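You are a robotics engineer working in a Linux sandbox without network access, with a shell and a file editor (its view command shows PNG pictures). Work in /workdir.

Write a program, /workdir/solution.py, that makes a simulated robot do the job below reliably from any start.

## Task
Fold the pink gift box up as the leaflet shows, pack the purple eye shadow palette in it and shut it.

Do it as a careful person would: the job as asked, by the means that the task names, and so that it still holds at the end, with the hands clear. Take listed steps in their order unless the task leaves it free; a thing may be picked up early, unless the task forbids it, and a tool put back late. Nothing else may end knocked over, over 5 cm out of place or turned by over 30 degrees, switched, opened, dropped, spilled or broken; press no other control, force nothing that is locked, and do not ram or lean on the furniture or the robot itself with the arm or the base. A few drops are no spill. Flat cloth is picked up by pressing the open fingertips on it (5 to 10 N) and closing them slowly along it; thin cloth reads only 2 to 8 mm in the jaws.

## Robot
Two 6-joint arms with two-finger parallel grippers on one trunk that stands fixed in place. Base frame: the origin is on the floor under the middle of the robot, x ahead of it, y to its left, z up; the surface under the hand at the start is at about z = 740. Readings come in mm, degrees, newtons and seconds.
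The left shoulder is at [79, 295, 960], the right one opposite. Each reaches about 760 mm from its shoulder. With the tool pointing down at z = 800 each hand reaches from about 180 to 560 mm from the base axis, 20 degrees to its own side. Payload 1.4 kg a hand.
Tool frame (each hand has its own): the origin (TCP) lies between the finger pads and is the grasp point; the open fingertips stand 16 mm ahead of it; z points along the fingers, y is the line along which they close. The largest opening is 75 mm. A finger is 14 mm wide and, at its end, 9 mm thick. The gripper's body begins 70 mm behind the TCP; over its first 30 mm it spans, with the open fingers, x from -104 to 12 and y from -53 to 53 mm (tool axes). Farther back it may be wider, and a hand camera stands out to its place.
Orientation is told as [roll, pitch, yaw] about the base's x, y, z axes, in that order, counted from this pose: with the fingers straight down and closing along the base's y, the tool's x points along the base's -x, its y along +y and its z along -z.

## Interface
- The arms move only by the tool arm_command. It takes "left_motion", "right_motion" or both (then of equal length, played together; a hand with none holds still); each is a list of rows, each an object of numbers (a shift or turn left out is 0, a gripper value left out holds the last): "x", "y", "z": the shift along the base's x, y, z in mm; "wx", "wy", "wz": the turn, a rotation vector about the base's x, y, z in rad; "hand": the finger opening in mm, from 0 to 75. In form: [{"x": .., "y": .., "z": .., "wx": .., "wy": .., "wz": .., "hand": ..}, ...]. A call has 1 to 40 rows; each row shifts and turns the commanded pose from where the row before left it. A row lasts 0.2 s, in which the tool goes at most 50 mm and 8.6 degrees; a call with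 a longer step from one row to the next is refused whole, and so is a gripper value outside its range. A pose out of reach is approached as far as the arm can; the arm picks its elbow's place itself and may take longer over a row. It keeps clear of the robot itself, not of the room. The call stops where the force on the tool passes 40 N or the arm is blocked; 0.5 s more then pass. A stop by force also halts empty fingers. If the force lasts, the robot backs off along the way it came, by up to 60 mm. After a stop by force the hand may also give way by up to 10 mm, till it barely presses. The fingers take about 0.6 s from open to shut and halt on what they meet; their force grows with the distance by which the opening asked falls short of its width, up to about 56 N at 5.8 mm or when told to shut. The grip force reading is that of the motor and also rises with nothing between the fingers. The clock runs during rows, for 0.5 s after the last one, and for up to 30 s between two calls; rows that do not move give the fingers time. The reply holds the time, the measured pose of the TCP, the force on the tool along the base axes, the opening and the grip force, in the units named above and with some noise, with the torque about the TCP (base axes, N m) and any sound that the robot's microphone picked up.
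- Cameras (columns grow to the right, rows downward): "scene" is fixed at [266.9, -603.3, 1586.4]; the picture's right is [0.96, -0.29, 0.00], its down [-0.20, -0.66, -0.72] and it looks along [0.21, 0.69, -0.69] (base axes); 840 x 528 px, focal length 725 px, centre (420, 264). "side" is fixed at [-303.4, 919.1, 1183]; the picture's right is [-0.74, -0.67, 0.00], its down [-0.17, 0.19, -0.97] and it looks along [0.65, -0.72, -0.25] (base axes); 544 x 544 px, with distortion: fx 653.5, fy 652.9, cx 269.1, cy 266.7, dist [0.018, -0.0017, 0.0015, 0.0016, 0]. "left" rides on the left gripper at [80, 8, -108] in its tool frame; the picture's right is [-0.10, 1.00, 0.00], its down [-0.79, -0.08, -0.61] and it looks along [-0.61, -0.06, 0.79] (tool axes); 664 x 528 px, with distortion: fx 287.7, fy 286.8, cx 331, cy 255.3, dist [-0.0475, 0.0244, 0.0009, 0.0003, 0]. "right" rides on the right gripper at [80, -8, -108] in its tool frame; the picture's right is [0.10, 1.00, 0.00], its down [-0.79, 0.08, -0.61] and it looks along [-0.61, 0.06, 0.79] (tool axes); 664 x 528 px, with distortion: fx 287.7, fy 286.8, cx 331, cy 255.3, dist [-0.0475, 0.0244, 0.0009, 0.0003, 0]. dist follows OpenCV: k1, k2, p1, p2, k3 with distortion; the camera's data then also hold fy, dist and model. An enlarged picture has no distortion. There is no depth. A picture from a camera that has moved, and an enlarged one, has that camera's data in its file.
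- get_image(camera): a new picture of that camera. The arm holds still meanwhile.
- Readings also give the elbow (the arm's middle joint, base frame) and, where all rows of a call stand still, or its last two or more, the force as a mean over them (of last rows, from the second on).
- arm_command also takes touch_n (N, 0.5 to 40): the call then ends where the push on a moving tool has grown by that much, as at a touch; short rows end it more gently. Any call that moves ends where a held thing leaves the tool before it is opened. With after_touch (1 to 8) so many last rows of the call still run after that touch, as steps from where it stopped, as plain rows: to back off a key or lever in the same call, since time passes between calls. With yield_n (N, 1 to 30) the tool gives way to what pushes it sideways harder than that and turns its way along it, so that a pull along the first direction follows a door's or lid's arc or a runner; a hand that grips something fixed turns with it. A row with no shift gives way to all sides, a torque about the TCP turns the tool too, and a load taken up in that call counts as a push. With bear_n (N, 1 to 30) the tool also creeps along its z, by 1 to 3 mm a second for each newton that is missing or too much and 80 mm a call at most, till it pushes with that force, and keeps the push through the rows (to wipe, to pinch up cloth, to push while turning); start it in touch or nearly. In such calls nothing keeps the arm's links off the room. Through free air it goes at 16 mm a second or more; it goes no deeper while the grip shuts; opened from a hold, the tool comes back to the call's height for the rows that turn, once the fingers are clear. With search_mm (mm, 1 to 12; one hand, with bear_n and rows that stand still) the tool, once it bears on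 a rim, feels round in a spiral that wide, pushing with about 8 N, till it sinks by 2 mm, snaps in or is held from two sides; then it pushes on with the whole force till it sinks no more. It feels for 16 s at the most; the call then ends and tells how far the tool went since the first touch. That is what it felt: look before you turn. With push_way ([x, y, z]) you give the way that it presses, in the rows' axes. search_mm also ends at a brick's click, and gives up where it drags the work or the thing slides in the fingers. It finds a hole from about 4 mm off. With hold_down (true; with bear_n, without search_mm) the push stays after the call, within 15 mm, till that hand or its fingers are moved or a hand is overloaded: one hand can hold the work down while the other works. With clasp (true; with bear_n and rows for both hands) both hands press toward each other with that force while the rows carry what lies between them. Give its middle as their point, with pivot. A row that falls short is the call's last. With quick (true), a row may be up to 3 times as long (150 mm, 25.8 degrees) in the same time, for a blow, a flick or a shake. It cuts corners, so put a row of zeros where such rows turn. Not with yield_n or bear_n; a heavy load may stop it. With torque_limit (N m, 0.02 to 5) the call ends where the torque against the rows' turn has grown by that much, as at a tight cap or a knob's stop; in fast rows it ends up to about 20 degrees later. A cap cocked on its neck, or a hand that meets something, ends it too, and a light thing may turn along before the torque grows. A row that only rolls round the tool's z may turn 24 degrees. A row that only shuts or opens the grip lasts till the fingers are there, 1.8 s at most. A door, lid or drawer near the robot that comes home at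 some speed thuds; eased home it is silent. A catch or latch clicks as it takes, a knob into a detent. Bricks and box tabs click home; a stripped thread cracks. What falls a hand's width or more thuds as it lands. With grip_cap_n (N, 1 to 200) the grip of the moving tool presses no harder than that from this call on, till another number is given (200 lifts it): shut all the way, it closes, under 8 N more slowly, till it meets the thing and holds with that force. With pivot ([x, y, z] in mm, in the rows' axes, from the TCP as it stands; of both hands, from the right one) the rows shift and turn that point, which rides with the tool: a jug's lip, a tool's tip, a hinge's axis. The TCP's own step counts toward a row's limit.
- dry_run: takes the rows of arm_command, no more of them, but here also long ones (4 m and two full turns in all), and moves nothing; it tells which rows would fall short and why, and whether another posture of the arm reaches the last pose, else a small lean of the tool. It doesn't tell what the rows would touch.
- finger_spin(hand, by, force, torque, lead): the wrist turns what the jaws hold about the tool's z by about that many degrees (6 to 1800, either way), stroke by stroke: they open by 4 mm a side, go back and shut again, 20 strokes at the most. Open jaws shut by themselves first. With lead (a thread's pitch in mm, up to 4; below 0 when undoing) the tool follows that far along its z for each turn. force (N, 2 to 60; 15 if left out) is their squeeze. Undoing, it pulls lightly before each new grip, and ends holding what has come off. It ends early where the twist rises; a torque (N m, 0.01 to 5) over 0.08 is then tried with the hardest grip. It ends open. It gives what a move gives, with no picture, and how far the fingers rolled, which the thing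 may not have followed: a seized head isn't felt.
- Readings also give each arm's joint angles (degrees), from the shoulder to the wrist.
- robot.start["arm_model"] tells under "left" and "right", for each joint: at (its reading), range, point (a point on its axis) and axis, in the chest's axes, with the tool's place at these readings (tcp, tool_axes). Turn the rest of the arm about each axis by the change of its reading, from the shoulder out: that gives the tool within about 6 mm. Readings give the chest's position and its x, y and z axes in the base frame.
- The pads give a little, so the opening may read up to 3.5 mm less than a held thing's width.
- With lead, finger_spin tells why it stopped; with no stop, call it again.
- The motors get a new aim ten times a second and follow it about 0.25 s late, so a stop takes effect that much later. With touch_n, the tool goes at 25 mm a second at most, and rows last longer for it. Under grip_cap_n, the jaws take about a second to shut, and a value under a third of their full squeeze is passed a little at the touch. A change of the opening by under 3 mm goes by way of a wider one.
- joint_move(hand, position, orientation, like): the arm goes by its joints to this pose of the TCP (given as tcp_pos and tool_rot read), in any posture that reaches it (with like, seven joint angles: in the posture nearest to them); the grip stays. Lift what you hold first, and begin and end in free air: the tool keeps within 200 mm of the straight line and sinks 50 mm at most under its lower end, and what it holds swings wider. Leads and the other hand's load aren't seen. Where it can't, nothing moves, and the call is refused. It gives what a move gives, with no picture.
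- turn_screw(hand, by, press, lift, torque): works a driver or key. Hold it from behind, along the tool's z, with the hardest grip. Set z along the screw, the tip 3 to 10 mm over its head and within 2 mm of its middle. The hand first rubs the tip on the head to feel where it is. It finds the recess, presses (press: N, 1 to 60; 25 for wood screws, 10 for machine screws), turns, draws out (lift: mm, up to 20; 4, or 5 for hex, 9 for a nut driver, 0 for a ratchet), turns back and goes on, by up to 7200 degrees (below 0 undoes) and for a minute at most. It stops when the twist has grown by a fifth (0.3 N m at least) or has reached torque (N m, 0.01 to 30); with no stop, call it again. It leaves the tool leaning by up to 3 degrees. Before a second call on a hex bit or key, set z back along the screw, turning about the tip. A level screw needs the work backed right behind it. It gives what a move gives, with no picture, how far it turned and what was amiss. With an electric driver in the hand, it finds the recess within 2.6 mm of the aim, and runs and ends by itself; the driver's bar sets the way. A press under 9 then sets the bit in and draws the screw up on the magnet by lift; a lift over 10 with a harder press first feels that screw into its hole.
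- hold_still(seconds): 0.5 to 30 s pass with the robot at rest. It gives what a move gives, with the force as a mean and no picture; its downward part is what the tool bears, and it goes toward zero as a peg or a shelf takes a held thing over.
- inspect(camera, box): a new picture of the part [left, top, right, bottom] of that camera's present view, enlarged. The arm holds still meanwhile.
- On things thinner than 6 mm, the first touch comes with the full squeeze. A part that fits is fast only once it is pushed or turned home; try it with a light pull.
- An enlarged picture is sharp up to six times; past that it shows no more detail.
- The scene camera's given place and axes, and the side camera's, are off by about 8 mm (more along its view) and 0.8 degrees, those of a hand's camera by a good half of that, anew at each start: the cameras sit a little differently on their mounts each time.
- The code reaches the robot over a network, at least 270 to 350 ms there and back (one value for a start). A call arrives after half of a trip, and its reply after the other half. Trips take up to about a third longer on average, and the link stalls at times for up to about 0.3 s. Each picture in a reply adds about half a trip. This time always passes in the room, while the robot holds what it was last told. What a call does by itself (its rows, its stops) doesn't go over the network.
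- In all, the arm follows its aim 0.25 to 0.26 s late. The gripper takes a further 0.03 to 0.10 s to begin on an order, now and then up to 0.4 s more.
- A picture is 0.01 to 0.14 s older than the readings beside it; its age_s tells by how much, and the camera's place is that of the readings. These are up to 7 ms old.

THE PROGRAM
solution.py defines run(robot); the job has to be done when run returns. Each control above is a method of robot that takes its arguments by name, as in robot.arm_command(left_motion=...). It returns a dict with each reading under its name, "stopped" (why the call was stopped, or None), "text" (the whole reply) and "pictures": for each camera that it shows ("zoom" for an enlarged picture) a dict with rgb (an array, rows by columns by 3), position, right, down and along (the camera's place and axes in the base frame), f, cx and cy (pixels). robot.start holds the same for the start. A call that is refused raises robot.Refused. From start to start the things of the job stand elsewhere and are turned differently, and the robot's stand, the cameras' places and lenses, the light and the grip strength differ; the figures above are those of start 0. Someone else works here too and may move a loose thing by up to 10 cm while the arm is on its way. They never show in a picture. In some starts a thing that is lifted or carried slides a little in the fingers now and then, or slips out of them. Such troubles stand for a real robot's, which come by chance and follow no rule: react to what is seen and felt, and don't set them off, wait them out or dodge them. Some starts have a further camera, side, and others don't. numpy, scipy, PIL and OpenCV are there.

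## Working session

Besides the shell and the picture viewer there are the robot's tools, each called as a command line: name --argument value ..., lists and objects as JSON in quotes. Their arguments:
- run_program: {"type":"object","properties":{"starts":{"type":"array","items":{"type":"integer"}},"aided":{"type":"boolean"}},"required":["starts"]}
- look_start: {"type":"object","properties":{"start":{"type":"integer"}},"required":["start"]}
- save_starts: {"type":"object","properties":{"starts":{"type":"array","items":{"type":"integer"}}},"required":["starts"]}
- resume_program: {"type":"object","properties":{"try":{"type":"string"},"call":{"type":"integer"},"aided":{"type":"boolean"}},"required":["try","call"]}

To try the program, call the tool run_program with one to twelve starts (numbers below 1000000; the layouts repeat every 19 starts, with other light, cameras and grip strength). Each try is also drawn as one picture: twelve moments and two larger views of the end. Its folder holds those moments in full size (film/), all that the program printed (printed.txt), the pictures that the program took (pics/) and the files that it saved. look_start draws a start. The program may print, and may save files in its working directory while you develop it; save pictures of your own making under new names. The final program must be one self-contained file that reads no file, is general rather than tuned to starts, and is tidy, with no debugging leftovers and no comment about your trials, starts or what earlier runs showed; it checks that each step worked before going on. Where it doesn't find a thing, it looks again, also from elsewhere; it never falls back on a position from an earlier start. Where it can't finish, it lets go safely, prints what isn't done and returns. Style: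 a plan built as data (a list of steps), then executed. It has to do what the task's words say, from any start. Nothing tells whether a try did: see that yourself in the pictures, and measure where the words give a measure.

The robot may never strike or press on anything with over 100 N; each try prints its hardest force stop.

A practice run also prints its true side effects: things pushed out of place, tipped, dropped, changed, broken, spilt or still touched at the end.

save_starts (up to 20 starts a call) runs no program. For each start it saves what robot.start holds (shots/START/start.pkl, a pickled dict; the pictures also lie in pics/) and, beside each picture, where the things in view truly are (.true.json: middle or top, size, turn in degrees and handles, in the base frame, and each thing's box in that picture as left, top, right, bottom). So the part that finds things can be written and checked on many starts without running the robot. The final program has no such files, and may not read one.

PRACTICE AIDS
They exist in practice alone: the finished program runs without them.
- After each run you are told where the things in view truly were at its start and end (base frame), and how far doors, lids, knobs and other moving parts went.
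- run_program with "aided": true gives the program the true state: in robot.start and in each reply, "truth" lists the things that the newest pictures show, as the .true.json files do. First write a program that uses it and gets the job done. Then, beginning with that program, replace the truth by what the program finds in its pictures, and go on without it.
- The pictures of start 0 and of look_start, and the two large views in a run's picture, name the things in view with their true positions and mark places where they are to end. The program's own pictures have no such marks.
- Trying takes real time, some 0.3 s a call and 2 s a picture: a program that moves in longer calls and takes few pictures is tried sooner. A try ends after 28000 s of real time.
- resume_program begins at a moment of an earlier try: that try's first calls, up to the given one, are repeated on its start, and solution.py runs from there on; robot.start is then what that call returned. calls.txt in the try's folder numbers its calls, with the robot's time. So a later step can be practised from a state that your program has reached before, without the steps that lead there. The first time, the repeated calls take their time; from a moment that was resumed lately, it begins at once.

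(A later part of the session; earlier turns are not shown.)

```bash
cd /workdir; cat vis.py track.py
```

```text
from core import *
from scipy.optimize import least_squares

CARD = 3.0
FACES = (0.7, 2.3)
MIDDLE = vec(0, 45, 0)
LIGHT = vec(-0.15, 0.18, 0.6)


def _panels():
    """Each panel of the blank: its parent, a point and the direction of its crease, and its outline."""
    def whole(*half):
        return list(half) + [(-x, y) for x, y in half[::-1]]
    panels = {
        "base": (None, (0, 0), (1, 0), whole((76.5, -56.6), (76.5, 56.6))),
        "front": ("base", (0, -56.6), (-1, 0), whole((77.8, -99.7), (77.8, -60.5), (76.5, -56.6))),
        "top": ("front", (0, -99.7), (-1, 0), whole((74, -106.3), (74, -99.7))),
        "inner": ("top", (0, -106.3), (-1, 0), whole((70.7, -146.9), (74, -106.3))),
        "back": ("base", (0, 56.6), (1, 0), whole((76.5, 56.6), (76.5, 99.4))),
        "lid": ("back", (0, 99.4), (1, 0), whole((72.3, 99.4), (72.3, 202.5))),
        "flap": ("lid", (0, 202.5), (1, 0), whole((67, 202.5), (55.2, 236.7)))}
    for k, n in ((1, "R"), (-1, "L")):
        def mirror(*outline):
            return [(k * x, y) for x, y in outline][::k]
        panels["side" + n] = "base", (k * 76.5, 0), (0, -k), mirror((76.5, -53.2), (119.5, -53.2), (119.5, 53.2), (76.5, 53.2))
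        panels["fear" + n] = "side" + n, (0, -53.2), (-1, 0), mirror((79.7, -108.8), (107.7, -108.8), (118, -89), (118, -53.2), (79.7, -53.2))
        panels["bear" + n] = "side" + n, (0, 53.2), (1, 0), mirror((79.7, 53.2), (118, 53.2), (118, 83), (107.3, 103.2), (79.7, 103.2))
        panels["wing" + n] = "lid", (k * 72, 0), (0, -k), mirror((72, 105.5), (78, 106.5), (86.3, 112.3), (97, 125), (107, 143.7), (107, 181.8), (72, 195))
        panels["tab" + n] = "inner", (0, 0), (1, 0), mirror((26, -149.9), (58, -149.9), (59.5, -146.9), (24.5, -146.9))
    return panels


PANELS = _panels()
NAMES = list(PANELS)
HINGES = [n for n in NAMES[1:] if not n.startswith("tab")]
OUTLINES = [np.array(PANELS[n][3], float) for n in NAMES]
SLOTS = [np.array([(k * 24, -52), (k * 60.3, -52), (k * 60.3, -47.8), (k * 24, -47.8)]) for k in (1, -1)]
CORNERS = np.array([[(*outline[min(i, len(outline) - 1)], CARD / 2, 1) for i in range(7)] for outline in OUTLINES])
CENTRES = np.array([(*outline.mean(0), CARD / 2, 1) for outline in OUTLINES])


def frames(angles):
    """Pose of each panel in the box's frame."""
    F = {None: np.eye(4)}
    for name, (parent, point, axis, _) in PANELS.items():
        F[name], angle = F[parent], angles.get(name, 0)
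        if angle:
            T = rx(angle * axis[0]) if axis[0] else ry(angle * axis[1])
            pivot = vec(*point, CARD / 2)
            T[:3, 3] = pivot - T[:3, :3] @ pivot
            F[name] = F[parent] @ T
    return np.array([F[n] for n in NAMES])


def _slab(outline):
    along = np.roll(outline, -1, 0) - outline
    out = np.c_[along[:, 1], -along[:, 0]] / np.linalg.norm(along, axis=1)[:, None]
    return np.vstack([np.c_[out, 0 * out[:, 0]], (0, 0, 1), (0, 0, -1)]), np.r_[(out * outline).sum(1), FACES[1], -FACES[0]]


def _rim(step=5):
    """Points along all edges of the panels: panel, place and direction."""
    rows = []
    for i, outline in list(enumerate(OUTLINES)) + [(0, slot) for slot in SLOTS]:
        for a, b in zip(outline, np.roll(outline, -1, 0)):
            length = np.linalg.norm(b - a)
            n = max(1, round(length / step))
            rows += [(i, *(a + u * (b - a)), z, 1, *(b - a) / length, 0, 0) for u in (np.arange(n) + 0.5) / n for z in FACES]
    rows = np.array(rows)
    return rows[:, 0].astype(int), rows[:, 1:5], rows[:, 5:]


SLABS = list(map(_slab, OUTLINES))
RIM_PANEL, RIM, RIM_WAY = _rim()


def cast(F, rays):
    """Depth and number of the first panel on each ray; F holds the panels' poses in the camera's frame."""
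    depth, panel = np.full(len(rays), np.inf), np.full(len(rays), -1)
    for i, (normals, offsets) in enumerate(SLABS):
        eye, ways = inv(F[i])[:3, 3], rays @ F[i, :3, :3]
        rate = normals @ ways.T + 1e-12
        t = (offsets - normals @ eye)[:, None] / rate
        enter, leave = np.where(rate < 0, t, -1e6).max(0), np.where(rate > 0, t, 1e6).min(0)
        hit = (enter < leave) & (enter > 0) & (enter < depth)
        if i == 0:
            x, y = (eye[k] + ways[:, k] * np.array([enter, leave]) for k in (0, 1))
            hit &= ~((np.abs(np.abs(x) - 42.15) < 18.15) & (np.abs(y + 49.9) < 2.1)).all(0)
        depth[hit], panel[hit] = enter[hit], i
    return depth, panel


def sample(layer, uv):
    return cv2.remap(layer, *np.moveaxis(np.float32(uv), -1, 0), cv2.INTER_LINEAR)


class View:
    """A picture with its camera's pose and the layers that tell card, table and palette apart."""
    COARSE = 3

    def __init__(self, picture):
        self.f, self.c = vec(picture["f"], picture.get("fy", picture["f"])), vec(picture["cx"], picture["cy"])
        self.rgb = picture["rgb"]
        if "dist" in picture:
            K = np.array([(self.f[0], 0, self.c[0]), (0, self.f[1], self.c[1]), (0, 0, 1)])
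            self.rgb = cv2.undistort(self.rgb, K, vec(*picture["dist"]))
        u, _, v = np.linalg.svd(np.array([picture["right"], picture["down"], picture["along"]], float).T)
        self.pose = shift(*picture["position"])
        self.pose[:3, :3] = u @ v
        smooth = cv2.GaussianBlur(np.float32(self.rgb), (0, 0), 0.7)
        red, green, blue = np.moveaxis(np.log(smooth + 6), -1, 0)
        self.magenta, self.warmth, self.peak = red + blue - 2 * green, red - blue, smooth.max(2)
        self.light = (red + green + blue) / 3
        pink = np.clip((self.magenta - 0.14) / 0.2, -1, 1)
        sure = np.maximum(ramp(self.peak, 45, 70), ramp(self.magenta, 0.25, 0.35)) * ramp(self.warmth, 0.02, 0.1)
        self.pink = pink * np.where(pink > 0, sure, ramp(self.peak, 60, 85))
        table = (self.pink <= np.percentile(self.pink, 20) + 0.1)
        self.table_magenta, self.table_light = np.median(self.magenta[table]), np.percentile(self.light[table], 70)
        over = self.magenta - self.table_magenta
        card = ramp(over, 0.28, 0.4) * sure - ramp(over, 0.2, 0.08) * ramp(self.peak, 40, 65)
        h, w = np.array(pink.shape) // self.COARSE
        self.card, small = (cv2.resize(np.float32(layer[:h * self.COARSE, :w * self.COARSE]), (w, h), interpolation=cv2.INTER_AREA)
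                            for layer in (card, self.light))
        self.shade = small - self.table_light + 2.7
        self.steps = [np.clip(step / 0.25, -1, 1) for step in (small[2:] - small[:-2], small[:, 2:] - small[:, :-2])]

    def project(self, P):
        return self.c + self.f * P[..., :2] / np.maximum(P[..., 2:3], 1)

    def rays(self, uv):
        return np.c_[(uv - self.c) / self.f, np.ones(len(uv))]

    def shades(self, F):
        """How light each panel's visible face should be; F holds their poses in the camera's frame."""
        normals = F[:, :3, 2] * -np.sign((F[:, :3, 2] * F[:, :3, 3]).sum(1))[:, None]
        return normals @ self.pose[:3, :3].T @ LIGHT

    def likeness(self, panels):
        """How well a coarse drawing of panels that stand so agrees with the picture."""
        F = inv(self.pose) @ panels
        uv = (self.project(CORNERS @ F.transpose(0, 2, 1)) + 0.5) / self.COARSE - 0.5
        low = np.clip(uv.min((0, 1)) - 2, 0, np.array(self.card.shape[::-1]) - 4).astype(int)
        high = np.clip(uv.max((0, 1)) + 3, low + 4, self.card.shape[::-1]).astype(int)
        corners, shades = np.int32((uv - low) * 16), self.shades(F) + 2
        lying = (panels[:, 2] * CENTRES).sum(1) < TABLE + 4
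        distance = np.linalg.norm((F[:, :3] @ CENTRES[:, :, None])[..., 0], axis=1)
        drawing = np.zeros((high - low)[::-1], np.float32)
        for i in np.argsort(-distance - 1000 * lying):
            cv2.fillConvexPoly(drawing, corners[i], float(shades[i]), shift=4)
        part = np.s_[low[1]:high[1], low[0]:high[0]]
        drawn = drawing > 0
        card, off = self.card[part][drawn], np.abs(self.shade[part][drawn] - drawing[drawn])
        score = (card - np.maximum(card, 0) * ramp(off, 0.4, 0.9)).sum()
        for steps, a, b in zip(self.steps, (drawing[2:], drawing[:, 2:]), (drawing[:-2], drawing[:, :-2])):
            step = a - b
            y, x = np.nonzero((np.abs(step) > 0.15) & (a * b > 0))
            step = np.clip(step[y, x] / 0.35, -1, 1)
            score += (np.maximum(steps[y + low[1], x + low[0]] * step, 0) - 0.25 * np.abs(step)).sum()
        return float(score)

    def edges(self, F, reach, inner=True):
        """Finds the panels' visible edges in the picture: rim points, their normals and how far out along these they lie."""
        P = np.einsum("nij,nj->ni", F[RIM_PANEL], RIM)
        uv = self.project(P)
        k = np.nonzero((P[:, 2] > 15) & (uv > 4).all(1) & (uv < np.array(self.pink.shape[::-1]) - 5).all(1))[0]
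        if not len(k):
            return k, uv[k], P[k, 2]
        uv, depth = uv[k], P[k, 2]
        along = self.project(P[k] + 0.1 * np.einsum("nij,nj->ni", F[RIM_PANEL[k]], RIM_WAY[k])) - uv
        normal = along[:, ::-1] * (1, -1) / (np.linalg.norm(along, axis=1)[:, None] + 1e-9)
        probes = uv + vec(-3, -0.15, 0.15, 3)[:, None, None] * normal
        far, hit = (a.reshape(4, -1) for a in cast(F, self.rays(probes.reshape(-1, 2))))
        shade = self.shades(F)[hit]
        outline = ((hit[0] < 0) == (hit[1] < 0)) & ((hit[2] < 0) == (hit[3] < 0)) & ((hit[1] < 0) != (hit[2] < 0))
        border = inner & (hit >= 0).all(0) & (np.abs(far[1:3].min(0) - depth) < 1.5) & (hit[1] != hit[2]) & (np.abs(shade[0] - shade[3]) > 0.2)
        normal[np.where(outline, hit[0] < 0, shade[0] < shade[3])] *= -1
        keep = outline | border
        k, uv, normal, outline = k[keep], uv[keep], normal[keep], outline[keep, None]
        if not len(k):
            return k, uv, depth[keep]
        out = np.arange(-reach - 3, reach + 3.1, 0.5)
        line = uv[:, None] + out[:, None] * normal[:, None]
        pink = sample(self.pink, line)
        profile = np.where(outline, pink, sample(self.light, line))
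        before, after, first, second = (np.lib.stride_tricks.sliding_window_view(a, 6, 1).mean(2)[:, part]
                                        for a in (profile, pink) for part in (np.s_[:-7], np.s_[7:]))
        clear = np.where(outline, (before > 0.35) & (after < -0.35), (before - after > 0.12) & (first > 0) & (second > 0))
        merit = np.where(clear, (before - after) * np.where(outline, 1, 3) - 0.3 * np.abs(out[6:-6]) / reach, -9)
        best = merit.argmax(1) + 6
        near = np.take_along_axis(profile, best[:, None] + np.arange(-5, 6), 1)
        high, low = near[:, :3].max(1)[:, None], near[:, -3:].min(1)[:, None]
        offset = out[best] - 2.75 + 0.5 * np.clip((near - low) / (high - low + 1e-6), 0, 1).sum(1)
        found = clear.any(1)
        return k[found], normal[found], ((uv * normal).sum(1) + offset)[found]


def fit(views, model, spread, reaches, inner=True, start=None):
    """Fits the panels' edges to the pictures; model(x) gives the panels' poses in each camera's frame.

    Returns x, its covariance and what each edge point misses, in pixels."""
    x = np.zeros(len(spread)) if start is None else start
    for reach in reaches:
        found = [view.edges(F, reach, inner) for view, F in zip(views, model(x))]
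        def misses(x):
            return np.concatenate([(view.project(np.einsum("nij,nj->ni", F[RIM_PANEL[k]], RIM[k])) * normal).sum(1) - offset
                                   for view, F, (k, normal, offset) in zip(views, model(x), found)])
        miss = misses(x)
        J = np.array([misses(x + step) - miss for step in np.diag(spread) / 100]).T * 100
        for i in range(4):
            scale = max(0.8, reach / (2 + 2 * i))
            weight = 1 / (1 + (miss / scale) ** 2) / max(1.5, scale) ** 2
            H = J.T @ (J * weight[:, None]) + np.eye(len(x))
            x = x - spread * np.linalg.solve(H, J.T @ (weight * miss) + x / spread)
            miss = misses(x)
    return x, np.linalg.inv(H) * np.outer(spread, spread), miss
from vis import *

CELL, AREA = 4, (0, -400, 900, 600)
LEAST_ANGLE, MOST_ANGLE = -6, 112


def from_above(view, layer, z=TABLE + 2, cell=CELL, area=AREA):
    """A layer of a picture as it lies on a level plane."""
    x, y = np.meshgrid(np.arange(area[0], area[2], cell), np.arange(area[1], area[3], cell))
    P = apply(inv(view.pose), np.dstack([x, y, 0 * x + z]))
    return np.float32(sample(layer, view.project(P)) * (P[..., 2] > 20))


def search_table(views, angles, near=None, count=1):
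    """The likeliest places anywhere on the table of the box folded so, each with a score up to 1."""
    n, found = 60, []
    plans = [np.pad(from_above(view, view.pink), n) for view in views]
    corners = (CORNERS @ frames(angles).transpose(0, 2, 1))[..., :3] - MIDDLE
    for yaw in range(0, 360, 5):
        P, score = apply(rz(yaw), corners), 0
        for view, plan in zip(views, plans):
            eye = view.pose[:3, 3] - (*(view.pose[:2, 3] if near is None else near), TABLE + 2)
            seen = eye[:2] + (P[..., :2] - eye[:2]) * eye[2] / (eye[2] - P[..., 2:] + 2)
            shape = np.zeros((2 * n + 1, 2 * n + 1), np.uint8)
            for outline in np.int32((seen / CELL + n) * 16):
                cv2.fillConvexPoly(shape, outline, 1, shift=4)
            ring = cv2.dilate(shape, np.ones((7, 7))) - shape
            score = score + cv2.matchTemplate(plan, np.float32((shape - 0.7 * ring) / shape.sum()), cv2.TM_CCORR) / len(views)
        _, best, _, at = cv2.minMaxLoc(score)
        found.append((best, vec(*(vec(*at) * CELL + AREA[:2] - apply(rz(yaw), MIDDLE)[:2]), wrap(yaw))))
    peaks = [f for i, f in enumerate(found) if f[0] >= max(found[i - 1][0], found[(i + 1) % len(found)][0])]
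    return sorted(peaks, key=lambda f: -f[0])[:count]


def slide(views, place, angles):
    """Moves the box over the table, in ever finer steps, while its drawing gets more like the pictures."""
    F = frames(angles)
    def likeness(place):
        return sum(view.likeness(flat(place) @ F) for view in views)
    best = likeness(place)
    for size in (12, 5, 2):
        for _ in range(12):
            swing = np.radians(0.5) * apply(rz(place[2] + 90), MIDDLE)
            steps = size * np.array([(1, 0, 0), (0, 1, 0), (-swing[0], -swing[1], 0.5)])
            score, moved = max(((likeness(p), p) for p in np.r_[place + steps, place - steps]), key=lambda s: s[0])
            if score <= best:
                break
            best, place = score, moved
    return best, place


def curled(curl):
    """How the two creases of the top strip share the inner wall's turn."""
    top = np.interp(curl, (0, 20, 62, 125, 180), (0, 5, 53, 57, 88))
    return {"top": top, "inner": curl - top}


def swing(views, place, angles, expected, moved):
    """Tries the creases at other angles; those that were not worked on need strong evidence to change."""
    B, angles = flat(place), dict(angles)
    def choose(options):
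        def merit(option):
            F = B @ frames({**angles, **option})
            doubt = sum(min(abs(a - expected.get(n, 0)), 12) * (0.1 if n in moved else 2.5) for n, a in option.items())
            return sum(view.likeness(F) for view in views) - doubt
        angles.update(max([{n: angles.get(n, 0) for n in options[0]}] + options, key=merit))
    if "front" in moved:
        choose([{"front": a, **curled(c)} for a in range(0, 97, 6) for c in range(0, 181, 12)])
    if "back" in moved:
        choose([{"back": a, "lid": b} for a in range(0, 97, 6) for b in range(0, 97, 8)])
    for name in sorted(HINGES, key=lambda n: n not in moved):
        if name == "inner":
            choose([curled(c) for c in range(0, 185, 3)])
        elif name != "top":
            choose([{name: a} for a in range(LEAST_ANGLE, MOST_ANGLE, 3 if name in moved else 6)])
    return angles


def refine(views, place, angles, reaches=(7, 4, 3)):
    """Fits place and angles to the pictures' edges; also tells how many of the edges were found there."""
    eyes = [inv(view.pose) for view in views]
    def state(x):
        turned = {name: angles.get(name, 0) + d for name, d in zip(HINGES, x[3:])}
        turned["inner"] -= x[3 + HINGES.index("top")]
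        return place + x[:3], turned
    def model(x):
        moved, turned = state(x)
        F = flat(moved) @ frames(turned)
        return [twist(np.r_[0, 0, 0, nod, 0]) @ eye @ F for eye, nod in zip(eyes, x[3 + len(HINGES):].reshape(-1, 2))]
    x, _, miss = fit(views, model, np.r_[4, 4, 2, [3] * len(HINGES), [0.05] * 2 * len(views)], reaches)
    return (*state(x), (np.abs(miss) < 1.5).sum())


def agreement(views, place, angles):
    """The share of the pink in the pictures that the box covers, less the share of the box that is not pink."""
    F, both, either = flat(place) @ frames(angles), 0, 1
    for view in views:
        drawn = np.zeros(view.pink.shape, np.uint8)
        for outline in np.int32(view.project(CORNERS @ (inv(view.pose) @ F).transpose(0, 2, 1)) * 16):
            cv2.fillConvexPoly(drawn, outline, 1, shift=4)
        near = cv2.dilate(drawn, np.ones((61, 61)))
        both += ((view.pink > 0.5) & (drawn > 0)).sum()
        either += np.where(drawn, np.abs(view.pink) > 0.5, (view.pink > 0.5) & (near > 0)).sum()
    return both / either


def track(views, place, expected, moved):
    """Place and angles of the box, beginning from a guess."""
    angles = expected
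    for _ in range(3):
        place = slide(views, place, angles)[1]
        before, angles = angles, swing(views, place, angles, expected, moved)
        if max(abs(angles[n] - before.get(n, 0)) for n in HINGES) < 10:
            break
    place, angles, count = refine(views, place, angles)
    return place, angles, agreement(views, place, angles), count


def align(view, place):
    """The correction of a camera's pose that a picture of the flat blank asks for."""
    F = inv(view.pose) @ flat(place) @ frames({})
    x, cov, miss = fit([view], lambda x: [inv(twist(x)) @ F], vec(15, 15, 15, 4, 4, 4), (70, 40, 30, 15, 8, 4, 3), inner=False)
    good = len(miss) > 60 and np.mean(np.minimum(miss ** 2, 4)) < 0.5
    return (twist(x), cov) if good else None
```

```bash
cd /workdir; cat skills.py
```

```text
from see import *
OTHER={'left':'right','right':'left'}
FLAPS={'sideR':((76.5,0),0,43),'sideL':((-76.5,0),180,43),'wingR':((72,163),0,35),'wingL':((-72,163),180,35),'flap':((0,202.5),90,34.2),'inner':((0,-103),-90,44),'front':((0,-56.6),-90,48),'back':((0,56.6),90,146)}
way=lambda a:vec(cosd(a),0,sind(a))
def stance(p,plates,lean=(0,0)):
    """Fingertips at p, their wide edge toward a heading, the hand leaning by a vector of degrees."""
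    return twist(np.r_[p,-lean[1],lean[0],0])@rz(plates)@DOWN
REST={'left':shift(340,330,985)@rz(-80)@ry(-10)@DOWN,'right':shift(330,-255,1010)@rz(78)@ry(-22)@DOWN}
class Worker:
    def __init__(s,body,eyes): s.body,s.eyes,s.arms=body,eyes,body.arms
    def show(s,*a): pass
    def go(s,hand,*ways,cap=None): return s.body.move(cap,**{hand:list(ways)})
    def fly(s,hand,*ways,cap=None): return s.body.free(cap,**{hand:list(ways)})
    def both(s,cap=None,**ways):
        if not s.body.move(cap,**ways): raise Trouble('a move was stopped')
    def hinge(s,name):
        (x,y),turn,_=FLAPS[name]
        return s.eyes.base()@shift(x,y,CARD/2)@rz(turn)
    def grip_side(s,hand,poses,options=(90,-90)):
        arm=s.arms[hand]
        return max((rz(g)@DOWN for g in options),key=lambda G:min(arm.margin(T@G) for T in poses))
    def route(s,hand,T,opening=None):
        """Up, over (turning the wrist the way its range allows) and down to T."""
        arm=s.arms[hand]; a,b=arm.goal,T; Z=np.zeros(6); height=815 if s.eyes.angle('back')<10 else 900
        near=np.linalg.norm(gap(a,b)[:2])<25 and np.linalg.norm(gap(a,b)[3:])<40
        def top(P):
            for pull in np.arange(0,.3,.02):
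                U=shift(*(arm.root[:2,3]-P[:2,3])*pull,max(0,height-P[2,3]))@P
                for out in(0,20,40,60):
                    if arm.margin(shift(out)@U)>1: return shift(out)@U
            raise Trouble('no way for the %s arm'%hand)
        ways=[]
        if not near:
            a,b=top(a),top(b); qa,qb=arm.plan(a,Z)[0],arm.plan(b,Z)[0]
            ways=[Way(a,speed=150)]
            n=int(np.abs(qb-qa).max()//15)+1
            for u in np.arange(1,n+1)/n:
                q=qa+u*(qb-qa); ways.append(Way(top(arm.true_pose(q,arm.levers(q)[1])),opening=opening,speed=200))
        return ways+[Way(T,opening=opening,speed=120)]
    def travel(s,hand,T,opening=None):
        if not s.fly(hand,*s.route(hand,T,opening)): raise Trouble('the %s arm was stopped on its way'%hand)
    def can_pass(s,hand,first,*poses):
        try: return s.body.allows(hand,s.route(hand,first)+list(map(Way,poses)))
        except Trouble: return False
    def rest(s):
        for h in sorted(HANDS,key=lambda h:-s.arms[h].goal[2,3]):
            if np.abs(gap(s.arms[h].goal,REST[h])).max()>.5: s.travel(h,REST[h],75)
    def withdraw(s):
        """Bring both hands to rest, from wherever they are."""
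        for _ in range(3):
            try: return s.rest()
            except (Trouble,s.body.robot.Refused) as e: s.show('TROUBLE',e); s.let_go()
        s.rest()
    def look(s,*moved): s.withdraw(); s.eyes.look(*moved)
    def let_go(s):
        """Ease off, open the fingers and draw both hands back."""
        for h,arm in s.arms.items():
            T=arm.pose()
            if T[2,3]>900: continue
            s.go(h,Way(T,speed=100),Way(T,opening=min(75,arm.width+22),time=.6),cap=200)
            up=max((T@shift(z=-40),shift(z=40)@T,T@shift(z=-20)),key=lambda U:min(2,arm.margin(U)))
            s.fly(h,Way(up))
    def drag(s,P=8):
        """Press the flat blank with closed fingertips and slide it to the middle of the workplace."""
        B=s.eyes.base(); d=np.r_[CENTRE-apply(B,MIDDLE)[:2],0]
        def options():
            for hand,arm in s.arms.items():
                for y in(0,78,150,-78):
                    p=apply(B,(0,y,CARD)); out=heading(p-arm.root[:3,3])
                    for lean in(0,12,24):
                        T=shift(*p)@rz(out)@ry(-lean)@DOWN
                        yield min(20,*[arm.margin(shift(*u*d+(0,0,z))@T) for u in(0,1) for z in(-15,60)])-lean/4-abs(y-40)/20,hand,T
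        for _,hand,T in sorted(options(),key=lambda o:-o[0]):
            if s.can_pass(hand,shift(z=45)@T,T,shift(*d)@T): break
        else: raise Trouble('no hand reaches the blank')
        arm=s.arms[hand]; before=s.eyes.box
        s.travel(hand,shift(z=45)@T,0)
        if s.eyes.find_blank(('scene',)) and np.linalg.norm((s.eyes.box-before)[:2])>25: return
        for _ in range(2):
            s.both(**{hand:[Way(T),Way(T,(0,0,-P))]}); T[2,3]=arm.pose()[2,3]
        s.show('press',hand,B)
        pull=.45*P*d/np.linalg.norm(d)-(0,0,P)
        s.go(hand,Way(T,pull),Way(shift(*d)@T,pull)); s.show('dragged',hand,B); T=arm.pose()
        s.go(hand,Way(T,speed=100)); s.fly(hand,Way(shift(z=40)@T,speed=100))
    def survey(s,n=8):
        """Look at the flat blank from many postures, to learn where the hands truly are."""
        pick=np.random.RandomState(1); s.eyes.shots,s.eyes.touches=[],[]
        for hand,middle in(('left',(365,130)),('right',(365,50))):
            arm=s.arms[hand]; poses=[]
            while len(poses)<n:
                T=shift(*middle+pick.uniform(-70,70,2),pick.uniform(790,850))@rx(pick.uniform(-30,30))@ry(pick.uniform(-25,10))@rz(pick.uniform(-130,130))@DOWN
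                camera=T@arm.mount; seen=camera[:2,3]-camera[:2,2]*(camera[2,3]-TABLE)/camera[2,2]*.6
                if arm.margin(T)>10 and camera[2,3]>850 and camera[0,3]>230 and np.linalg.norm(seen-CENTRE)<130: poses.append(T)
            for T in sorted(poses,key=lambda T:arm.solve(T)[5]):
                s.travel(hand,T,75); s.eyes.survey(hand)
            s.rest()
        s.eyes.calibrate(); s.rest()
        for hand in HANDS: s.eyes.survey(hand,CROP[hand])
        for hand in HANDS: s.touch(hand); s.rest()
        return s.eyes.calibrate()
    def touch(s,hand):
        """Feel the height of the flat blank, lightly and then hard."""
        arm=s.arms[hand]; p=apply(s.eyes.base(),MIDDLE)+(10,-55,CARD)
        T=shift(*p)@rz(heading(p-arm.root[:3,3]))@ry(-12)@DOWN
        s.travel(hand,shift(z=15)@T,0); s.both(**{hand:[Way(T,speed=40)]})
        for P in(6,12,22):
            s.both(**{hand:[Way(T,(0,0,-P))]}); s.eyes.touches.append((hand,arm.q.copy(),arm.strain())); s.show('holder',hand,s.eyes.base())
        s.go(hand,Way(T,speed=100)); s.fly(hand,Way(shift(z=20)@T,speed=100))
    def prise(s,hand,name,rest,P=23,fx=3,top=90,speed=35,span0=76,most=48,first=38):
        """One fingertip stands on the card, the other takes the flap's edge and rolls it up."""
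        D=FLAPS[name][2]; H=s.hinge(name); arm=s.arms[hand]; level=-2.3; error=0
        span=lambda a,t,w,z=1.5:H@shift(a,0,z)@ry(-t-error)@shift(8+w/2)@G
        down=lambda p,x=0:H[:3,:3]@vec(x,0,-p); at=lambda x:apply(H,[x,0,1.5])
        edge=D*cosd(rest); a=edge-span0; lift=max(D*sind(rest)-1,0); w0=span0-1
        G=s.grip_side(hand,[H@shift(a+30,0,z)@ry(-t) for z,t in((1.5,0),(20,min(42,most)))])
        most=next((t for t in range(most,20,-3) if arm.margin(span(a+5,t,45),np.r_[down(18),0,0,0])>2),20)
        def hook(a,phi):
            E=vec(D*cosd(phi)+1.5*sind(phi)-a,D*sind(phi)-1.5*cosd(phi)-1.5); d=np.linalg.norm(E)
            t=min(most,heading(E)-np.degrees(np.arcsin(lift/d)))
            return t,E@(cosd(t),sind(t))-8
        s.travel(hand,span(a,level,w0,12+lift),w0)
        s.both(**{hand:[Way(span(a,level,w0,1),speed=30),Way(span(a,level,w0,1),down(12),at=at(a+32))]})
        error=np.clip(np.degrees(np.arcsin(H[:3,0]@arm.pose()[:3,2]))-level,-3,3); s.show('down %.1f'%error,hand,H,name)
        near=span(a,level,edge-8-a)
        s.go(hand,Way(span(a,level,w0),down(16),at=at(a+12)),Way(span(a,level,w0),down(16),opening=0,at=at(a+12)),Way(near,down(16),at=at(a+9),time=1.2),cap=7)
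        least=max(0,round(hook(edge-8-arm.width,top)[1]-8)) if name=='flap' and rest>5 else 0
        for _ in range(2):
            if s.go(hand,Way(near,down(P,-fx),at=at(a+6)),Way(near,down(P,-fx),opening=least,at=at(a+6),time=.4),cap=15 if rest<5 else 12): break
        s.show('shut',hand,H,name)
        if arm.width<span0-24: raise Trouble('the fingers missed the edge')
        a=edge-8-arm.width
        angles=np.linspace(3,first,4) if rest<5 else np.linspace(rest+3,top,6)
        s.go(hand,*[Way(span(a,t,w),down(min(P-1,11/sind(max(t,5))),-fx),at=at(a+2),speed=speed) for t,w in(hook(a,phi) for phi in angles)]); s.show('roll',hand,H,name)
        T=arm.pose()
        s.go(hand,Way(arm.goal,arm.push,opening=75),Way(T,speed=100),cap=200)
        s.fly(hand,Way(shift(z=25)@T,speed=100),Way(span(-25,0,75,55),speed=100))
    def crease(s,hand,name,rest,to,hold=8,a=-50,P=20,tilt=20,spot=26):
        """One fingertip stands on the card while the other draws the half-raised flap over toward it."""
        D=FLAPS[name][2]; H=s.hinge(name); arm=s.arms[hand]; R=H[:3,:3]; a=max(a,D*cosd(rest)-76)
        G=s.grip_side(hand,[H@shift(a+30,0,1.5)@ry(-t) for t in(0,tilt)])
        span=lambda t,w,z=1.5:H@shift(a,0,z)@ry(-t)@shift(8+w/2)@G
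        def draw(phi,clear=0,**k):
            t=np.interp(phi,(min(rest,65),min(rest,65)+35),(3,tilt)); foot=-1.5*way(phi+90)-vec(a,0,1.5)
            r=min(D,-(foot@way(t+90))/(way(phi)@way(t+90))); w=min(75,max((foot+x*way(phi))@way(t) for x in(r,D))-8+clear)
            share=np.interp(phi,(90,160),(0,.25))
            return Way(span(t,w),R@vec(-1,0,-np.interp(phi,(50,75),(P,15))),opening=round(w),at=apply(H,[a+2+share*(w+6),0,1.5]),**k)
        start=draw(rest,14)
        s.travel(hand,shift(z=D+8)@start.T,start.opening)
        s.both(cap=200,**{hand:[Way(start.T,speed=50),start]})
        s.both(**{hand:[start,draw(rest,time=1)]+[draw(phi,time=.8) for phi in np.linspace(rest,to,7)[1:]]}); s.show('over',hand,H,name)
        s.body.wait(hold); back=.58*to
        s.go(hand,*[draw(phi,time=.4) for phi in np.linspace(to,back,4)[1:]],draw(back,12,time=.4))
        T=draw(back,12).T; s.go(hand,Way(T,speed=100)); s.fly(hand,Way(T@shift(z=-48),speed=100))
    def fold(s,name,to):
        rest=max(0,s.eyes.angle(name))
        if rest<33: s.prise('left',name,rest)
        else: s.crease('left',name,rest,to)
    def hover(s,hand,xy,lean):
        """Closed fingertips come to stand just over a point of the blank."""
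        B=s.eyes.base(); arm=s.arms[hand]
        T=max((B@stance((*xy,CARD+1),h,lean) for h in(0,180)),key=arm.margin)
        s.travel(hand,shift(z=10)@T,0); return T
    def shut(s,hand,T,start):
        """Close the fingers gently on a standing piece of card."""
        s.go(hand,Way(T,opening=start),Way(T,opening=9,time=.8),Way(T,opening=0,time=.4),cap=200)
    def ear_poses(s,B,name,side=87):
        sx,sy=(1 if name[-1]=='R' else -1),(1 if name[0]=='b' else -1)
        H=B@shift(sx*76.5,sy*53.2,CARD/2)@ry(sx*(90-side))
        return lambda psi,g,z=19:H@rz(sy*(90+sx*psi))@shift(52 if g and sy>0 else 42,0,z)@rz(g)@DOWN
    def ear(s,name,to,hold=7):
        """Pinch the ear and turn it in with the wrist, while the other hand holds the blank."""
        hand='left' if name[0]=='b' else 'right'; other=OTHER[hand]; arm=s.arms[hand]; B=s.eyes.base(); pose=s.ear_poses(B,name); rest=s.eyes.angle(name)+2
        out=shift(*B[:3,0]*(1 if name[-1]=='R' else -1)*32*sind(87-s.eyes.angle('side'+name[-1])))
        g=max((0,180),key=lambda g:min(arm.margin(pose(p,g)) for p in np.linspace(rest,to,9)))
        K=s.hover(other,*(((0,-120),(0,-20)) if name[0]=='b' else((25,150),(0,20))))
        s.travel(hand,out@pose(rest,g,58),36); s.body.settle(hand,2)
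        s.shut(hand,out@pose(rest,g),36); s.show('pinch',hand,B,name,'side'+name[-1])
        s.both(**{other:[Way(K,speed=40),Way(K,(0,0,-12))],hand:[Way(out@pose(rest,g),time=1.2),Way(pose(rest,g))]+[Way(pose(p,g),speed=100) for p in np.linspace(rest+18,to,9)]}); s.show('bent',hand,B,name,'side'+name[-1]); s.show('holder',other,B)
        s.body.wait(hold); back=.58*to+3
        s.go(hand,*[Way(pose(p,g),speed=100) for p in np.linspace(to-10,back,5)])
        s.body.free(**{other:[Way(K,speed=100),Way(shift(z=10)@K)],hand:[Way(pose(back,g),opening=26,time=.6),Way(pose(back,g,58),speed=100)]})
    def lift_inner(s):
        s.prise('left','inner',max(0,s.eyes.angle('inner')+s.eyes.angle('top')),span0=73,most=27,first=48,top=52,speed=30)
    def shovel(s,hand='right',to=72,hold=5,t=50):
        """One fingertip goes under the lifted inner wall and raises the whole front."""
        H=s.hinge('front'); arm=s.arms[hand]; other=OTHER[hand]; R=H[:3,:3]; curl=s.eyes.angle('inner')+s.eyes.angle('top')
        G=s.grip_side(hand,[H@shift(x,0,z)@ry(t) for x,z in((100,10),(0,70))])
        tip=lambda x,z,**k:Way(H@shift(x,0,z)@ry(t)@shift(-27)@G,**k)
        def arc(a,m,**k):
            g=a+curl+.6*m; p=43.1*way(a)+6.6*way(a+.3*m)+18*way(g)-1.5*way(g+90)
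            return tip(p[0],max(p[2],5),push=R@way(a+90+.4*(g-a))*11.6*m/np.interp(g,(35,50,130),(85,67,63)),**k)
        K=s.hover(other,(0,2),(0,25)); P=vec(0,0,-20)
        s.travel(hand,tip(106,14).T,54); s.body.settle(hand,1.5)
        s.both(**{other:[Way(K,speed=40),Way(K,P)],hand:[tip(103,4.6,push=(0,0,-2))]}); s.show('holder',other,s.eyes.base())
        W=[tip(76,4.6,push=R@vec(-1,0,-1),time=.8)]+[arc(a,min(a,.425*a+7.5),time=.6) for a in np.linspace(8,to,9)]
        s.both(**{hand:W,other:[Way(K,P-w.push[:3]*vec(.4,.4,0),time=w.time) for w in W]}); s.show('up',hand,H,'inner','fearL','fearR')
        s.body.wait(hold); rest=.575*(to-13)
        s.both(**{hand:[arc(a,a-rest,time=.6) for a in np.linspace(to,rest,4)[1:]],other:[Way(K,P,time=1.8)]})
        s.body.free(**{hand:[Way(shift(*R@vec(45,0,8))@arm.goal,speed=100)],other:[Way(K,speed=100),Way(shift(z=10)@K)]})
    def nip(s,hand='right',to=124,hold=5,deep=-1,P=20):
        """Pinch the inner wall together with the narrow top strip, and bend the strip's own crease."""
        H=s.hinge('front'); R=H[:3,:3]; arm=s.arms[hand]; front=s.eyes.angle('front'); d=front+s.eyes.angle('top')+s.eyes.angle('inner')
        G=s.grip_side(hand,[H@shift(35,0,z)@ry(90-d) for d,z in((d,30),(100,15))])@shift(8)
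        pin=lambda a,d,r=0:H@shift(*43.1*way(a))@ry(90-d)@shift(z=r-deep)@G
        turn=lambda a,d,p,**k:Way(pin(a,d),R@vec(.1*p,0,-p),moment=-H[:3,1]*20*p,**k)
        to=next((t for t in range(to,90,-2) if arm.margin(pin(12,t),turn(12,t,P).push)>2),90)
        s.travel(hand,pin(front,d,56),32); s.go(hand,Way(pin(front,d,16))); s.body.settle(hand)
        s.shut(hand,pin(front,d),32); s.show('pinch',hand,H,'inner')
        if arm.width<.7: raise Trouble('the fingers missed the inner wall')
        s.both(**{hand:[turn(front-8,d+6,.6*P)]+[turn(a,t,p,speed=70) for a,t,p in zip((25,15,10,10),np.linspace(d+15,to,4),(.8*P,P,P,.8*P))]}); s.show('bent %d'%to,hand,H,'inner')
        s.body.wait(hold); d=min(front+58,102)
        s.go(hand,Way(pin(front-4,d),(0,0,-1),speed=70),Way(pin(front-4,d),opening=40,time=.6))
        s.fly(hand,Way(pin(front,d,56),speed=100))
    def roll(s,hand='right',spot=26,h=29,wall=85,last=135,lean=4,leave=112):
        """One fingertip backs the front wall, the other curls the inner wall over, and they close on both."""
        H=s.hinge('front'); other=OTHER[hand]; R=H[:3,:3]; N='inner','fearL','fearR','sideL','sideR'; top0=s.eyes.angle('top'); start=top0+s.eyes.angle('inner')
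        G=s.grip_side(hand,[H@shift(x,0,z)@ry(t) for x,z,t in((50,40,50),(0,15,0))])
        cross=lambda p,f:p[0]*f[2]-p[2]*f[0]; P=vec(0,0,-20)
        grip=lambda A,t,w:H@shift(*A)@ry(t)@shift(w/2)@G
        def touch(a,curl):
            top=top0+(88-top0)*min(1,max(0,curl-start)/45)
            return 43.1*way(a)+6.6*way(a+top)+spot*way(a+curl)-1.5*way(a+curl+90)
        def both_tips(A,t,w,fA,fB,time=.5): return Way(grip(A,t,w),np.r_[R@(fA+fB),R@np.cross(way(180-t)*w/2,fA-fB)],opening=round(w),time=time)
        def held(W): s.both(**{hand:W,other:[Way(K,P-w.push[:3]*vec(.4,.4,0),time=w.time) for w in W]}); s.show('curl',hand,H,*N)
        back=lambda x,z:vec(x,0,z)+40*way(128)
        def hold(a,M):
            B=h*way(a)-1.5*way(a+90); A=B+40*way(128); share=np.interp(a,(74,85),(0,.8))
            return both_tips(A,52,40,way(a+start+90)*(1-share)*M/55,vec(-1,0,-.2)*share*M/h,.7)
        def curled(curl):
            A=touch(wall,curl); d=A-h*way(wall)+1.5*way(wall+90); t=max(lean,heading((-d[0],d[2]))); w=(d@way(wall+90))/cosd(t-90+wall)
            fA=way(wall+curl+90)*min(1,(curl-start)/50)*230/spot; n=max(0,190-cross(A,fA))/((A-w*way(180-t))@way(wall))
            return both_tips(A,t,w,fA,n*(way(wall+90)-way(wall)*np.interp(curl,(95,120),(.2,.55))))
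        s.travel(hand,grip(back(72,25),52,40),40); s.body.settle(hand,1.5)
        K=s.hover(other,(0,2),(0,25)); s.both(cap=200,**{other:[Way(K,speed=40),Way(K,P)]})
        held([Way(grip(back(44,24),52,40),time=.8),hold(64,70),hold(74,135),hold(wall,190)])
        held([curled(c) for c in np.linspace(start+8,leave,5)])
        s.go(other,Way(K,speed=100)); s.fly(other,Way(K@shift(z=-50)),Way(shift(*R@vec(-50,0,0))@K@shift(z=-50),speed=150))
        s.go(hand,*[curled(c) for c in np.linspace(leave,last,3)[1:]],Way(H@shift(-12,0,8)@G,(0,0,-5),moment=-H[:3,1]*100,opening=30,time=.8)); s.show('curl',hand,H,*N)
        s.clinch(hand,H,G)
    def clinch(s,hand,H,G,widths=(20,13,9,13,9,13)):
        arm=s.arms[hand]
        for w in widths:
            s.go(hand,Way(H@shift(1.5-max(w,9.6)/2,0,6)@G,opening=w,time=.8))
        s.show('clinch',hand,H,'inner')
        s.go(hand,Way(arm.goal,opening=24,time=1)); s.fly(hand,Way(shift(z=70)@arm.goal))
    def reroll(s,hand='right'):
        """The front stands and its inner wall hangs over the ears: close the fingers on both."""
        H=s.hinge('front'); G=s.grip_side(hand,[H@shift(-20,0,z) for z in(6,80)])
        at=lambda x,z,w,p=0,M=0,**k:Way(H@shift(x,0,z)@G,(0,0,-p),moment=-H[:3,1]*M,opening=w,**k)
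        s.travel(hand,at(-11,65,36).T,36); s.body.settle(hand)
        s.both(cap=200,**{hand:[at(-11,30,36),at(-12,22,32,7,100,time=.8),at(-12,8,30,5,100,time=.8)]})
        s.clinch(hand,H,G)
    def crest(s,hand='right',P=23):
        H=s.hinge('front'); G=s.grip_side(hand,[H@shift(0,0,45)]); top=lambda z:H@shift(-5,0,z)@G
        s.travel(hand,top(60),0); s.body.settle(hand)
        s.go(hand,Way(top(45),speed=40),Way(top(45),(0,0,-P),time=2.4)); s.show('press',hand,H,'inner')
        s.go(hand,Way(top(45),speed=100)); s.fly(hand,Way(top(80)))
    def lid_push(s,hand):
        """Way points of open fingertips on the outside of the lid: the upper one leads, then both lie flat on it."""
        H=s.hinge('back'); R=H[:3,:3]
        G=s.grip_side(hand,[H@shift(x,0,z)@ry(t) for x,z,t in((150,40,45),(20,110,45),(-40,45,0))])
        def push(b,d,r,F=0,drag=0,clear=0,at=None,w=40,**k):
            on=lambda r:H@shift(*42.8*way(b)+r*way(d)-(1.5+clear)*way(d+90))
            return Way(on(r)@ry(min(180-d,45))@shift(8+w/2)@G,R@(way(d+90)-drag*way(d))*F,at=on(at or r)[:3,3],opening=w,**k)
        return H,push
    def raise_lid(s,hand='left',to=55,hold=3,flex=10):
        """Pinch the standing flap and swing the lid with the back wall up by it."""
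        H=s.hinge('back'); R=H[:3,:3]; arm=s.arms[hand]; other=OTHER[hand]; N='back','lid','flap','bearL','bearR'; flap=s.eyes.angle('flap')
        at=lambda b,f,r=14:H@ry(-b)@shift(145.9)@ry(90-f)@shift(z=r)
        G=s.grip_side(hand,[at(0,flap),at(to,flap-flex)])
        swing=lambda b,M,**k:Way(at(b,flap-flex*min(1,b/60))@G,R@way(b+90)*M/146,**k)
        to=next(b for b in range(to,30,-3) if arm.margin(swing(b,200).T,swing(b,200).push)>3)
        s.travel(hand,at(0,flap,55)@G,40); s.shut(hand,at(0,flap)@G,40); s.show('pinch',hand,H,*N)
        K=s.hover(other,(0,0),(0,-26)); s.both(**{other:[Way(K,speed=40),Way(K,(0,0,-14))]})
        s.both(**{hand:[swing(b,200,speed=80) for b in np.linspace(8,to,6)]}); s.show('up %d'%to,hand,H,*N)
        s.body.wait(hold)
        rest=.52*to
        s.both(**{hand:[swing(b,0,speed=80) for b in np.linspace(to,rest,4)[1:]]+[Way(at(rest,flap)@G,opening=40,time=.6)]})
        s.body.free(**{hand:[Way(at(rest,flap,50)@G,speed=100)],other:[Way(K,speed=100),Way(K@shift(z=-50),speed=100)]}); s.show('free',hand,H,*N)
    def stand_back(s,hand='left',hold=8):
        """Push the lid from behind till the back wall stands upright, while the other hand holds the base."""
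        H,push=s.lid_push(hand); other=OTHER[hand]; N='back','lid','flap','bearL','bearR'; back,lid=map(s.eyes.angle,N[:2])
        far=lambda b:np.interp(b,(45,85),(92,70)); tip=lambda b,*a,over=0,**k:push(b,b+lid+over,far(b),*a,w=0,**k)
        start=tip(back,clear=15).T
        s.travel(hand,start@shift(z=-25),0); K=s.hover(other,(0,0),(0,-26))
        s.both(**{other:[Way(K,speed=40),Way(K,(0,0,-14))],hand:[Way(start)]})
        s.both(**{hand:[tip(b,min(220,6*(b-back))/(43+far(b)),.3,time=.6) for b in np.linspace(back,90,7)]+[tip(90,2.5,.3,over=8,time=.6)]}); s.show('upright',hand,H,*N)
        s.body.wait(hold)
        s.both(**{hand:[tip(b,(b-50)/25,time=.6) for b in(80,65,50)]+[tip(50,clear=15)]})
        s.body.free(**{hand:[Way(s.arms[hand].goal@shift(z=-25),speed=100)],other:[Way(K,speed=100),Way(K@shift(z=-50),speed=100)]}); s.show('free',hand,H,*N)
    def close(s,hand='left',r=67,w=50,lean=24,tuck=110,spot=26,up=27,N=10,aim=-12):
        """One hand lowers the lid; the other first stops the box from sliding and then tucks the flap in."""
        H,push=s.lid_push(hand); R=H[:3,:3]; other=OTHER[hand]; names='back','lid','flap'; rb=s.body.robot; back,lid,flap=map(s.eyes.angle,names)
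        J=s.grip_side(other,[H@shift(-121,0,5)@ry(-45),H@shift(-110,0,70)@ry(-lean)])
        stop=H@shift(-121,0,4.2)@ry(-45)@J; P=vec(0,0,-14); start=push(back,back+lid,r,clear=15,w=w).T
        lag=lambda h:R.T@gap(s.arms[h].pose(),s.arms[h].goal)[:3]
        slope=lambda:heading(-(R.T@s.arms[hand].pose()[:3,2])[[2,0]])
        def play(tag,**W):
            s.both(cap=200,**W); s.show(tag,'e=%.1f'%slope(),*[lag(h).round()[::2] for h in(hand,other)],*[(R.T@s.arms[h].force()).round()[::2] for h in(hand,other)],*[rb.T[n]['now'] for n in names])
        def iron(e,N,M,forward,**k): return push(90,180-e,r,N,(sind(e)-forward/N)/cosd(e),at=M/N,w=w,**k)
        def flap_tip(e,f,F,clear=0,spot=spot,**k):
            d=180-e; p=42.8*way(90)+103.1*way(d)+spot*way(d+f)-(1.5+clear)*way(d+f+90)
            return Way(H@shift(*p)@ry(-lean)@shift(-8)@J,R@way(aim)*F,**k)
        s.travel(other,shift(*R@vec(-6,0,10))@stop,0); s.body.settle(other); s.travel(hand,start@shift(z=-35),w)
        s.both(**{other:[Way(stop,speed=40),Way(stop,P)],hand:[Way(start)]})
        W=[push(b,b+lid,r,min(200,4.5*(b-back))/(43+r),.45,w=w,time=.7) for b in np.linspace(back,90,4)[1:]]
        play('lower',**{hand:W+[iron(e,n,M,f,time=.9) for e,n,M,f in((min(76,82-lid),3.8,255,3.3),(min(60,70-lid),3.6,240,2.3),(45,4,225,1.8),(35,6,220,2),(up,N,220,2.2))]})
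        s.go(other,Way(stop,speed=100)); s.fly(other,Way(shift(*R@vec(-20,0,30))@stop,speed=100),flap_tip(up,flap,0,12,speed=120)); s.body.settle(other)
        need=lambda f:4.2*(f-flap)/spot; angles=np.linspace(flap,tuck,4); F=need(tuck)
        play('tuck',**{other:[flap_tip(up,f,need(f),time=.7) for f in angles],hand:[iron(up,N,170,2.2+.5*need(f),time=.7) for f in angles]})
        for _ in range(3):
            if lag(other)[0]<1.5: break
            F+=min(2.5,.5*lag(other)[0]); play('more',**{other:[flap_tip(up,tuck,F,time=.6)],hand:[iron(up,N,170,2.2+.5*F,time=.6)]})
        for extra in(.5,2.5,4.5):
            play('sink',**{other:[flap_tip(e,tuck,F+extra,spot=p,time=.8) for e,p in((22,spot),(17,spot-5))],hand:[iron(e,N,240,2.2+.5*F,time=.8) for e in(21,14.5)]})
            if slope()<17: break
        else: raise Trouble('the flap did not go in')
        play('in',**{other:[flap_tip(17,tuck-8,0,spot=spot-8,time=.8),flap_tip(17,tuck-8,0,15,spot=spot-25,time=.6)],hand:[iron(12,N,330,2,time=.8),iron(9,N,380,1.5,time=.6)]})
        play('home',**{hand:[iron(3,12,550,1,time=.8),iron(0,16,850,0,time=.8)]})
        s.body.wait(10); s.show('held',hand,H,*names)
        s.go(hand,push(90,180,r,w=w,speed=100)); s.fly(hand,push(90,180,r,w=w,clear=45)); s.show('free',hand,H,*names)
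    def repose(s,goal):
        """Pinch a standing side and slide the box toward a pose, as far as one wrist can."""
        now=s.eyes.box; turn=wrap(goal[2]-now[2]); a,b=(apply(flat(p),MIDDLE) for p in(now,goal)); options=[]
        moves=[shift(*a+u*(b-a))@rz(u*turn)@shift(*-a) for u in np.linspace(0,1,21)]
        for name in('sideL','sideR'):
            rest=s.eyes.angle(name)
            for hand,arm in s.arms.items():
                for g in(90,-90):
                    G=s.hinge(name)@ry(90-min(90,rest+4))@shift(z=24)@rz(g)@DOWN; path=[]
                    if rest<50 or arm.margin(G@shift(z=-40))<4: continue
                    for T in(shift(z=3)@M@G for M in moves):
                        if min(arm.margin(T),arm.margin(T@shift(z=-40)))<4 or path and abs(arm.solve(T)[5]-arm.solve(path[-1])[5])>60: break
                        path.append(T)
                    for n in range(len(path),2,-5): options.append((n+min(map(arm.margin,path[:n]))/100,hand,G,path[:n]))
        for _,hand,G,path in sorted(options,key=lambda o:-o[0]):
            if s.can_pass(hand,G@shift(z=-35),G,*path[::3],path[-1],path[-1]@shift(z=-40)): break
        else: raise Trouble('no hand can move the box')
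        s.travel(hand,G@shift(z=-35),40); s.shut(hand,G,40)
        if s.arms[hand].width<.7: raise Trouble('the fingers missed the side')
        T=shift(z=-3)@path[-1]
        s.both(**{hand:[Way(T,speed=100) for T in path]}); s.body.settle(hand,2)
        s.go(hand,Way(T,time=.4),Way(T,opening=40,time=.6)); s.fly(hand,Way(T@shift(z=-40),speed=100))
        M=moves[len(path)-1]@flat(now); s.eyes.box=vec(M[0,3],M[1,3],heading(M[:2,0]))
    def palette_grips(s,place):
        """Ways for the right hand to hold a palette that lies so, the most upright first."""
        arm=s.arms['right']; P=flat(place)
        for lean in(0,10,-10,20,-18,30):
            for g in(0,180):
                G=rz(g)@shift(z=4+abs(lean)/8)@ry(-lean)@DOWN
                if min(arm.margin(shift(z=z)@P@G) for z in(0,50))>4: yield lean,G
    def carry(s,goal,floor=0,opening=66):
        """Pick the palette up across its width and lay it down elsewhere."""
        hand='right'; arm=s.arms[hand]; src=flat(s.eyes.palette)
        pairs=[(G,flat(goal)@shift(z=floor)@rz(k)) for _,G in s.palette_grips(s.eyes.palette) for k in(0,180)]
        for G,dst in pairs:
            if min(arm.margin(shift(z=z)@dst@G) for z in(0,60))>3 and all(s.can_pass(hand,shift(z=45)@P@G,P@G) for P in(src,dst)): break
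        else: raise Trouble('the palette is out of reach')
        s.travel(hand,shift(z=35)@src@G,75); s.body.settle(hand); s.both(cap=25,**{hand:[Way(src@G),Way(src@G,opening=0,time=1)]}); s.show('grip',hand,src)
        if not 48<arm.width<58: raise Trouble('the fingers missed the palette')
        s.travel(hand,shift(z=55)@dst@G); s.body.settle(hand); s.go(hand,Way(dst@G,speed=40),Way(dst@G,opening=opening,time=.8),cap=200)
        s.fly(hand,Way(shift(z=60)@dst@G,speed=80)); s.eyes.palette=goal
```

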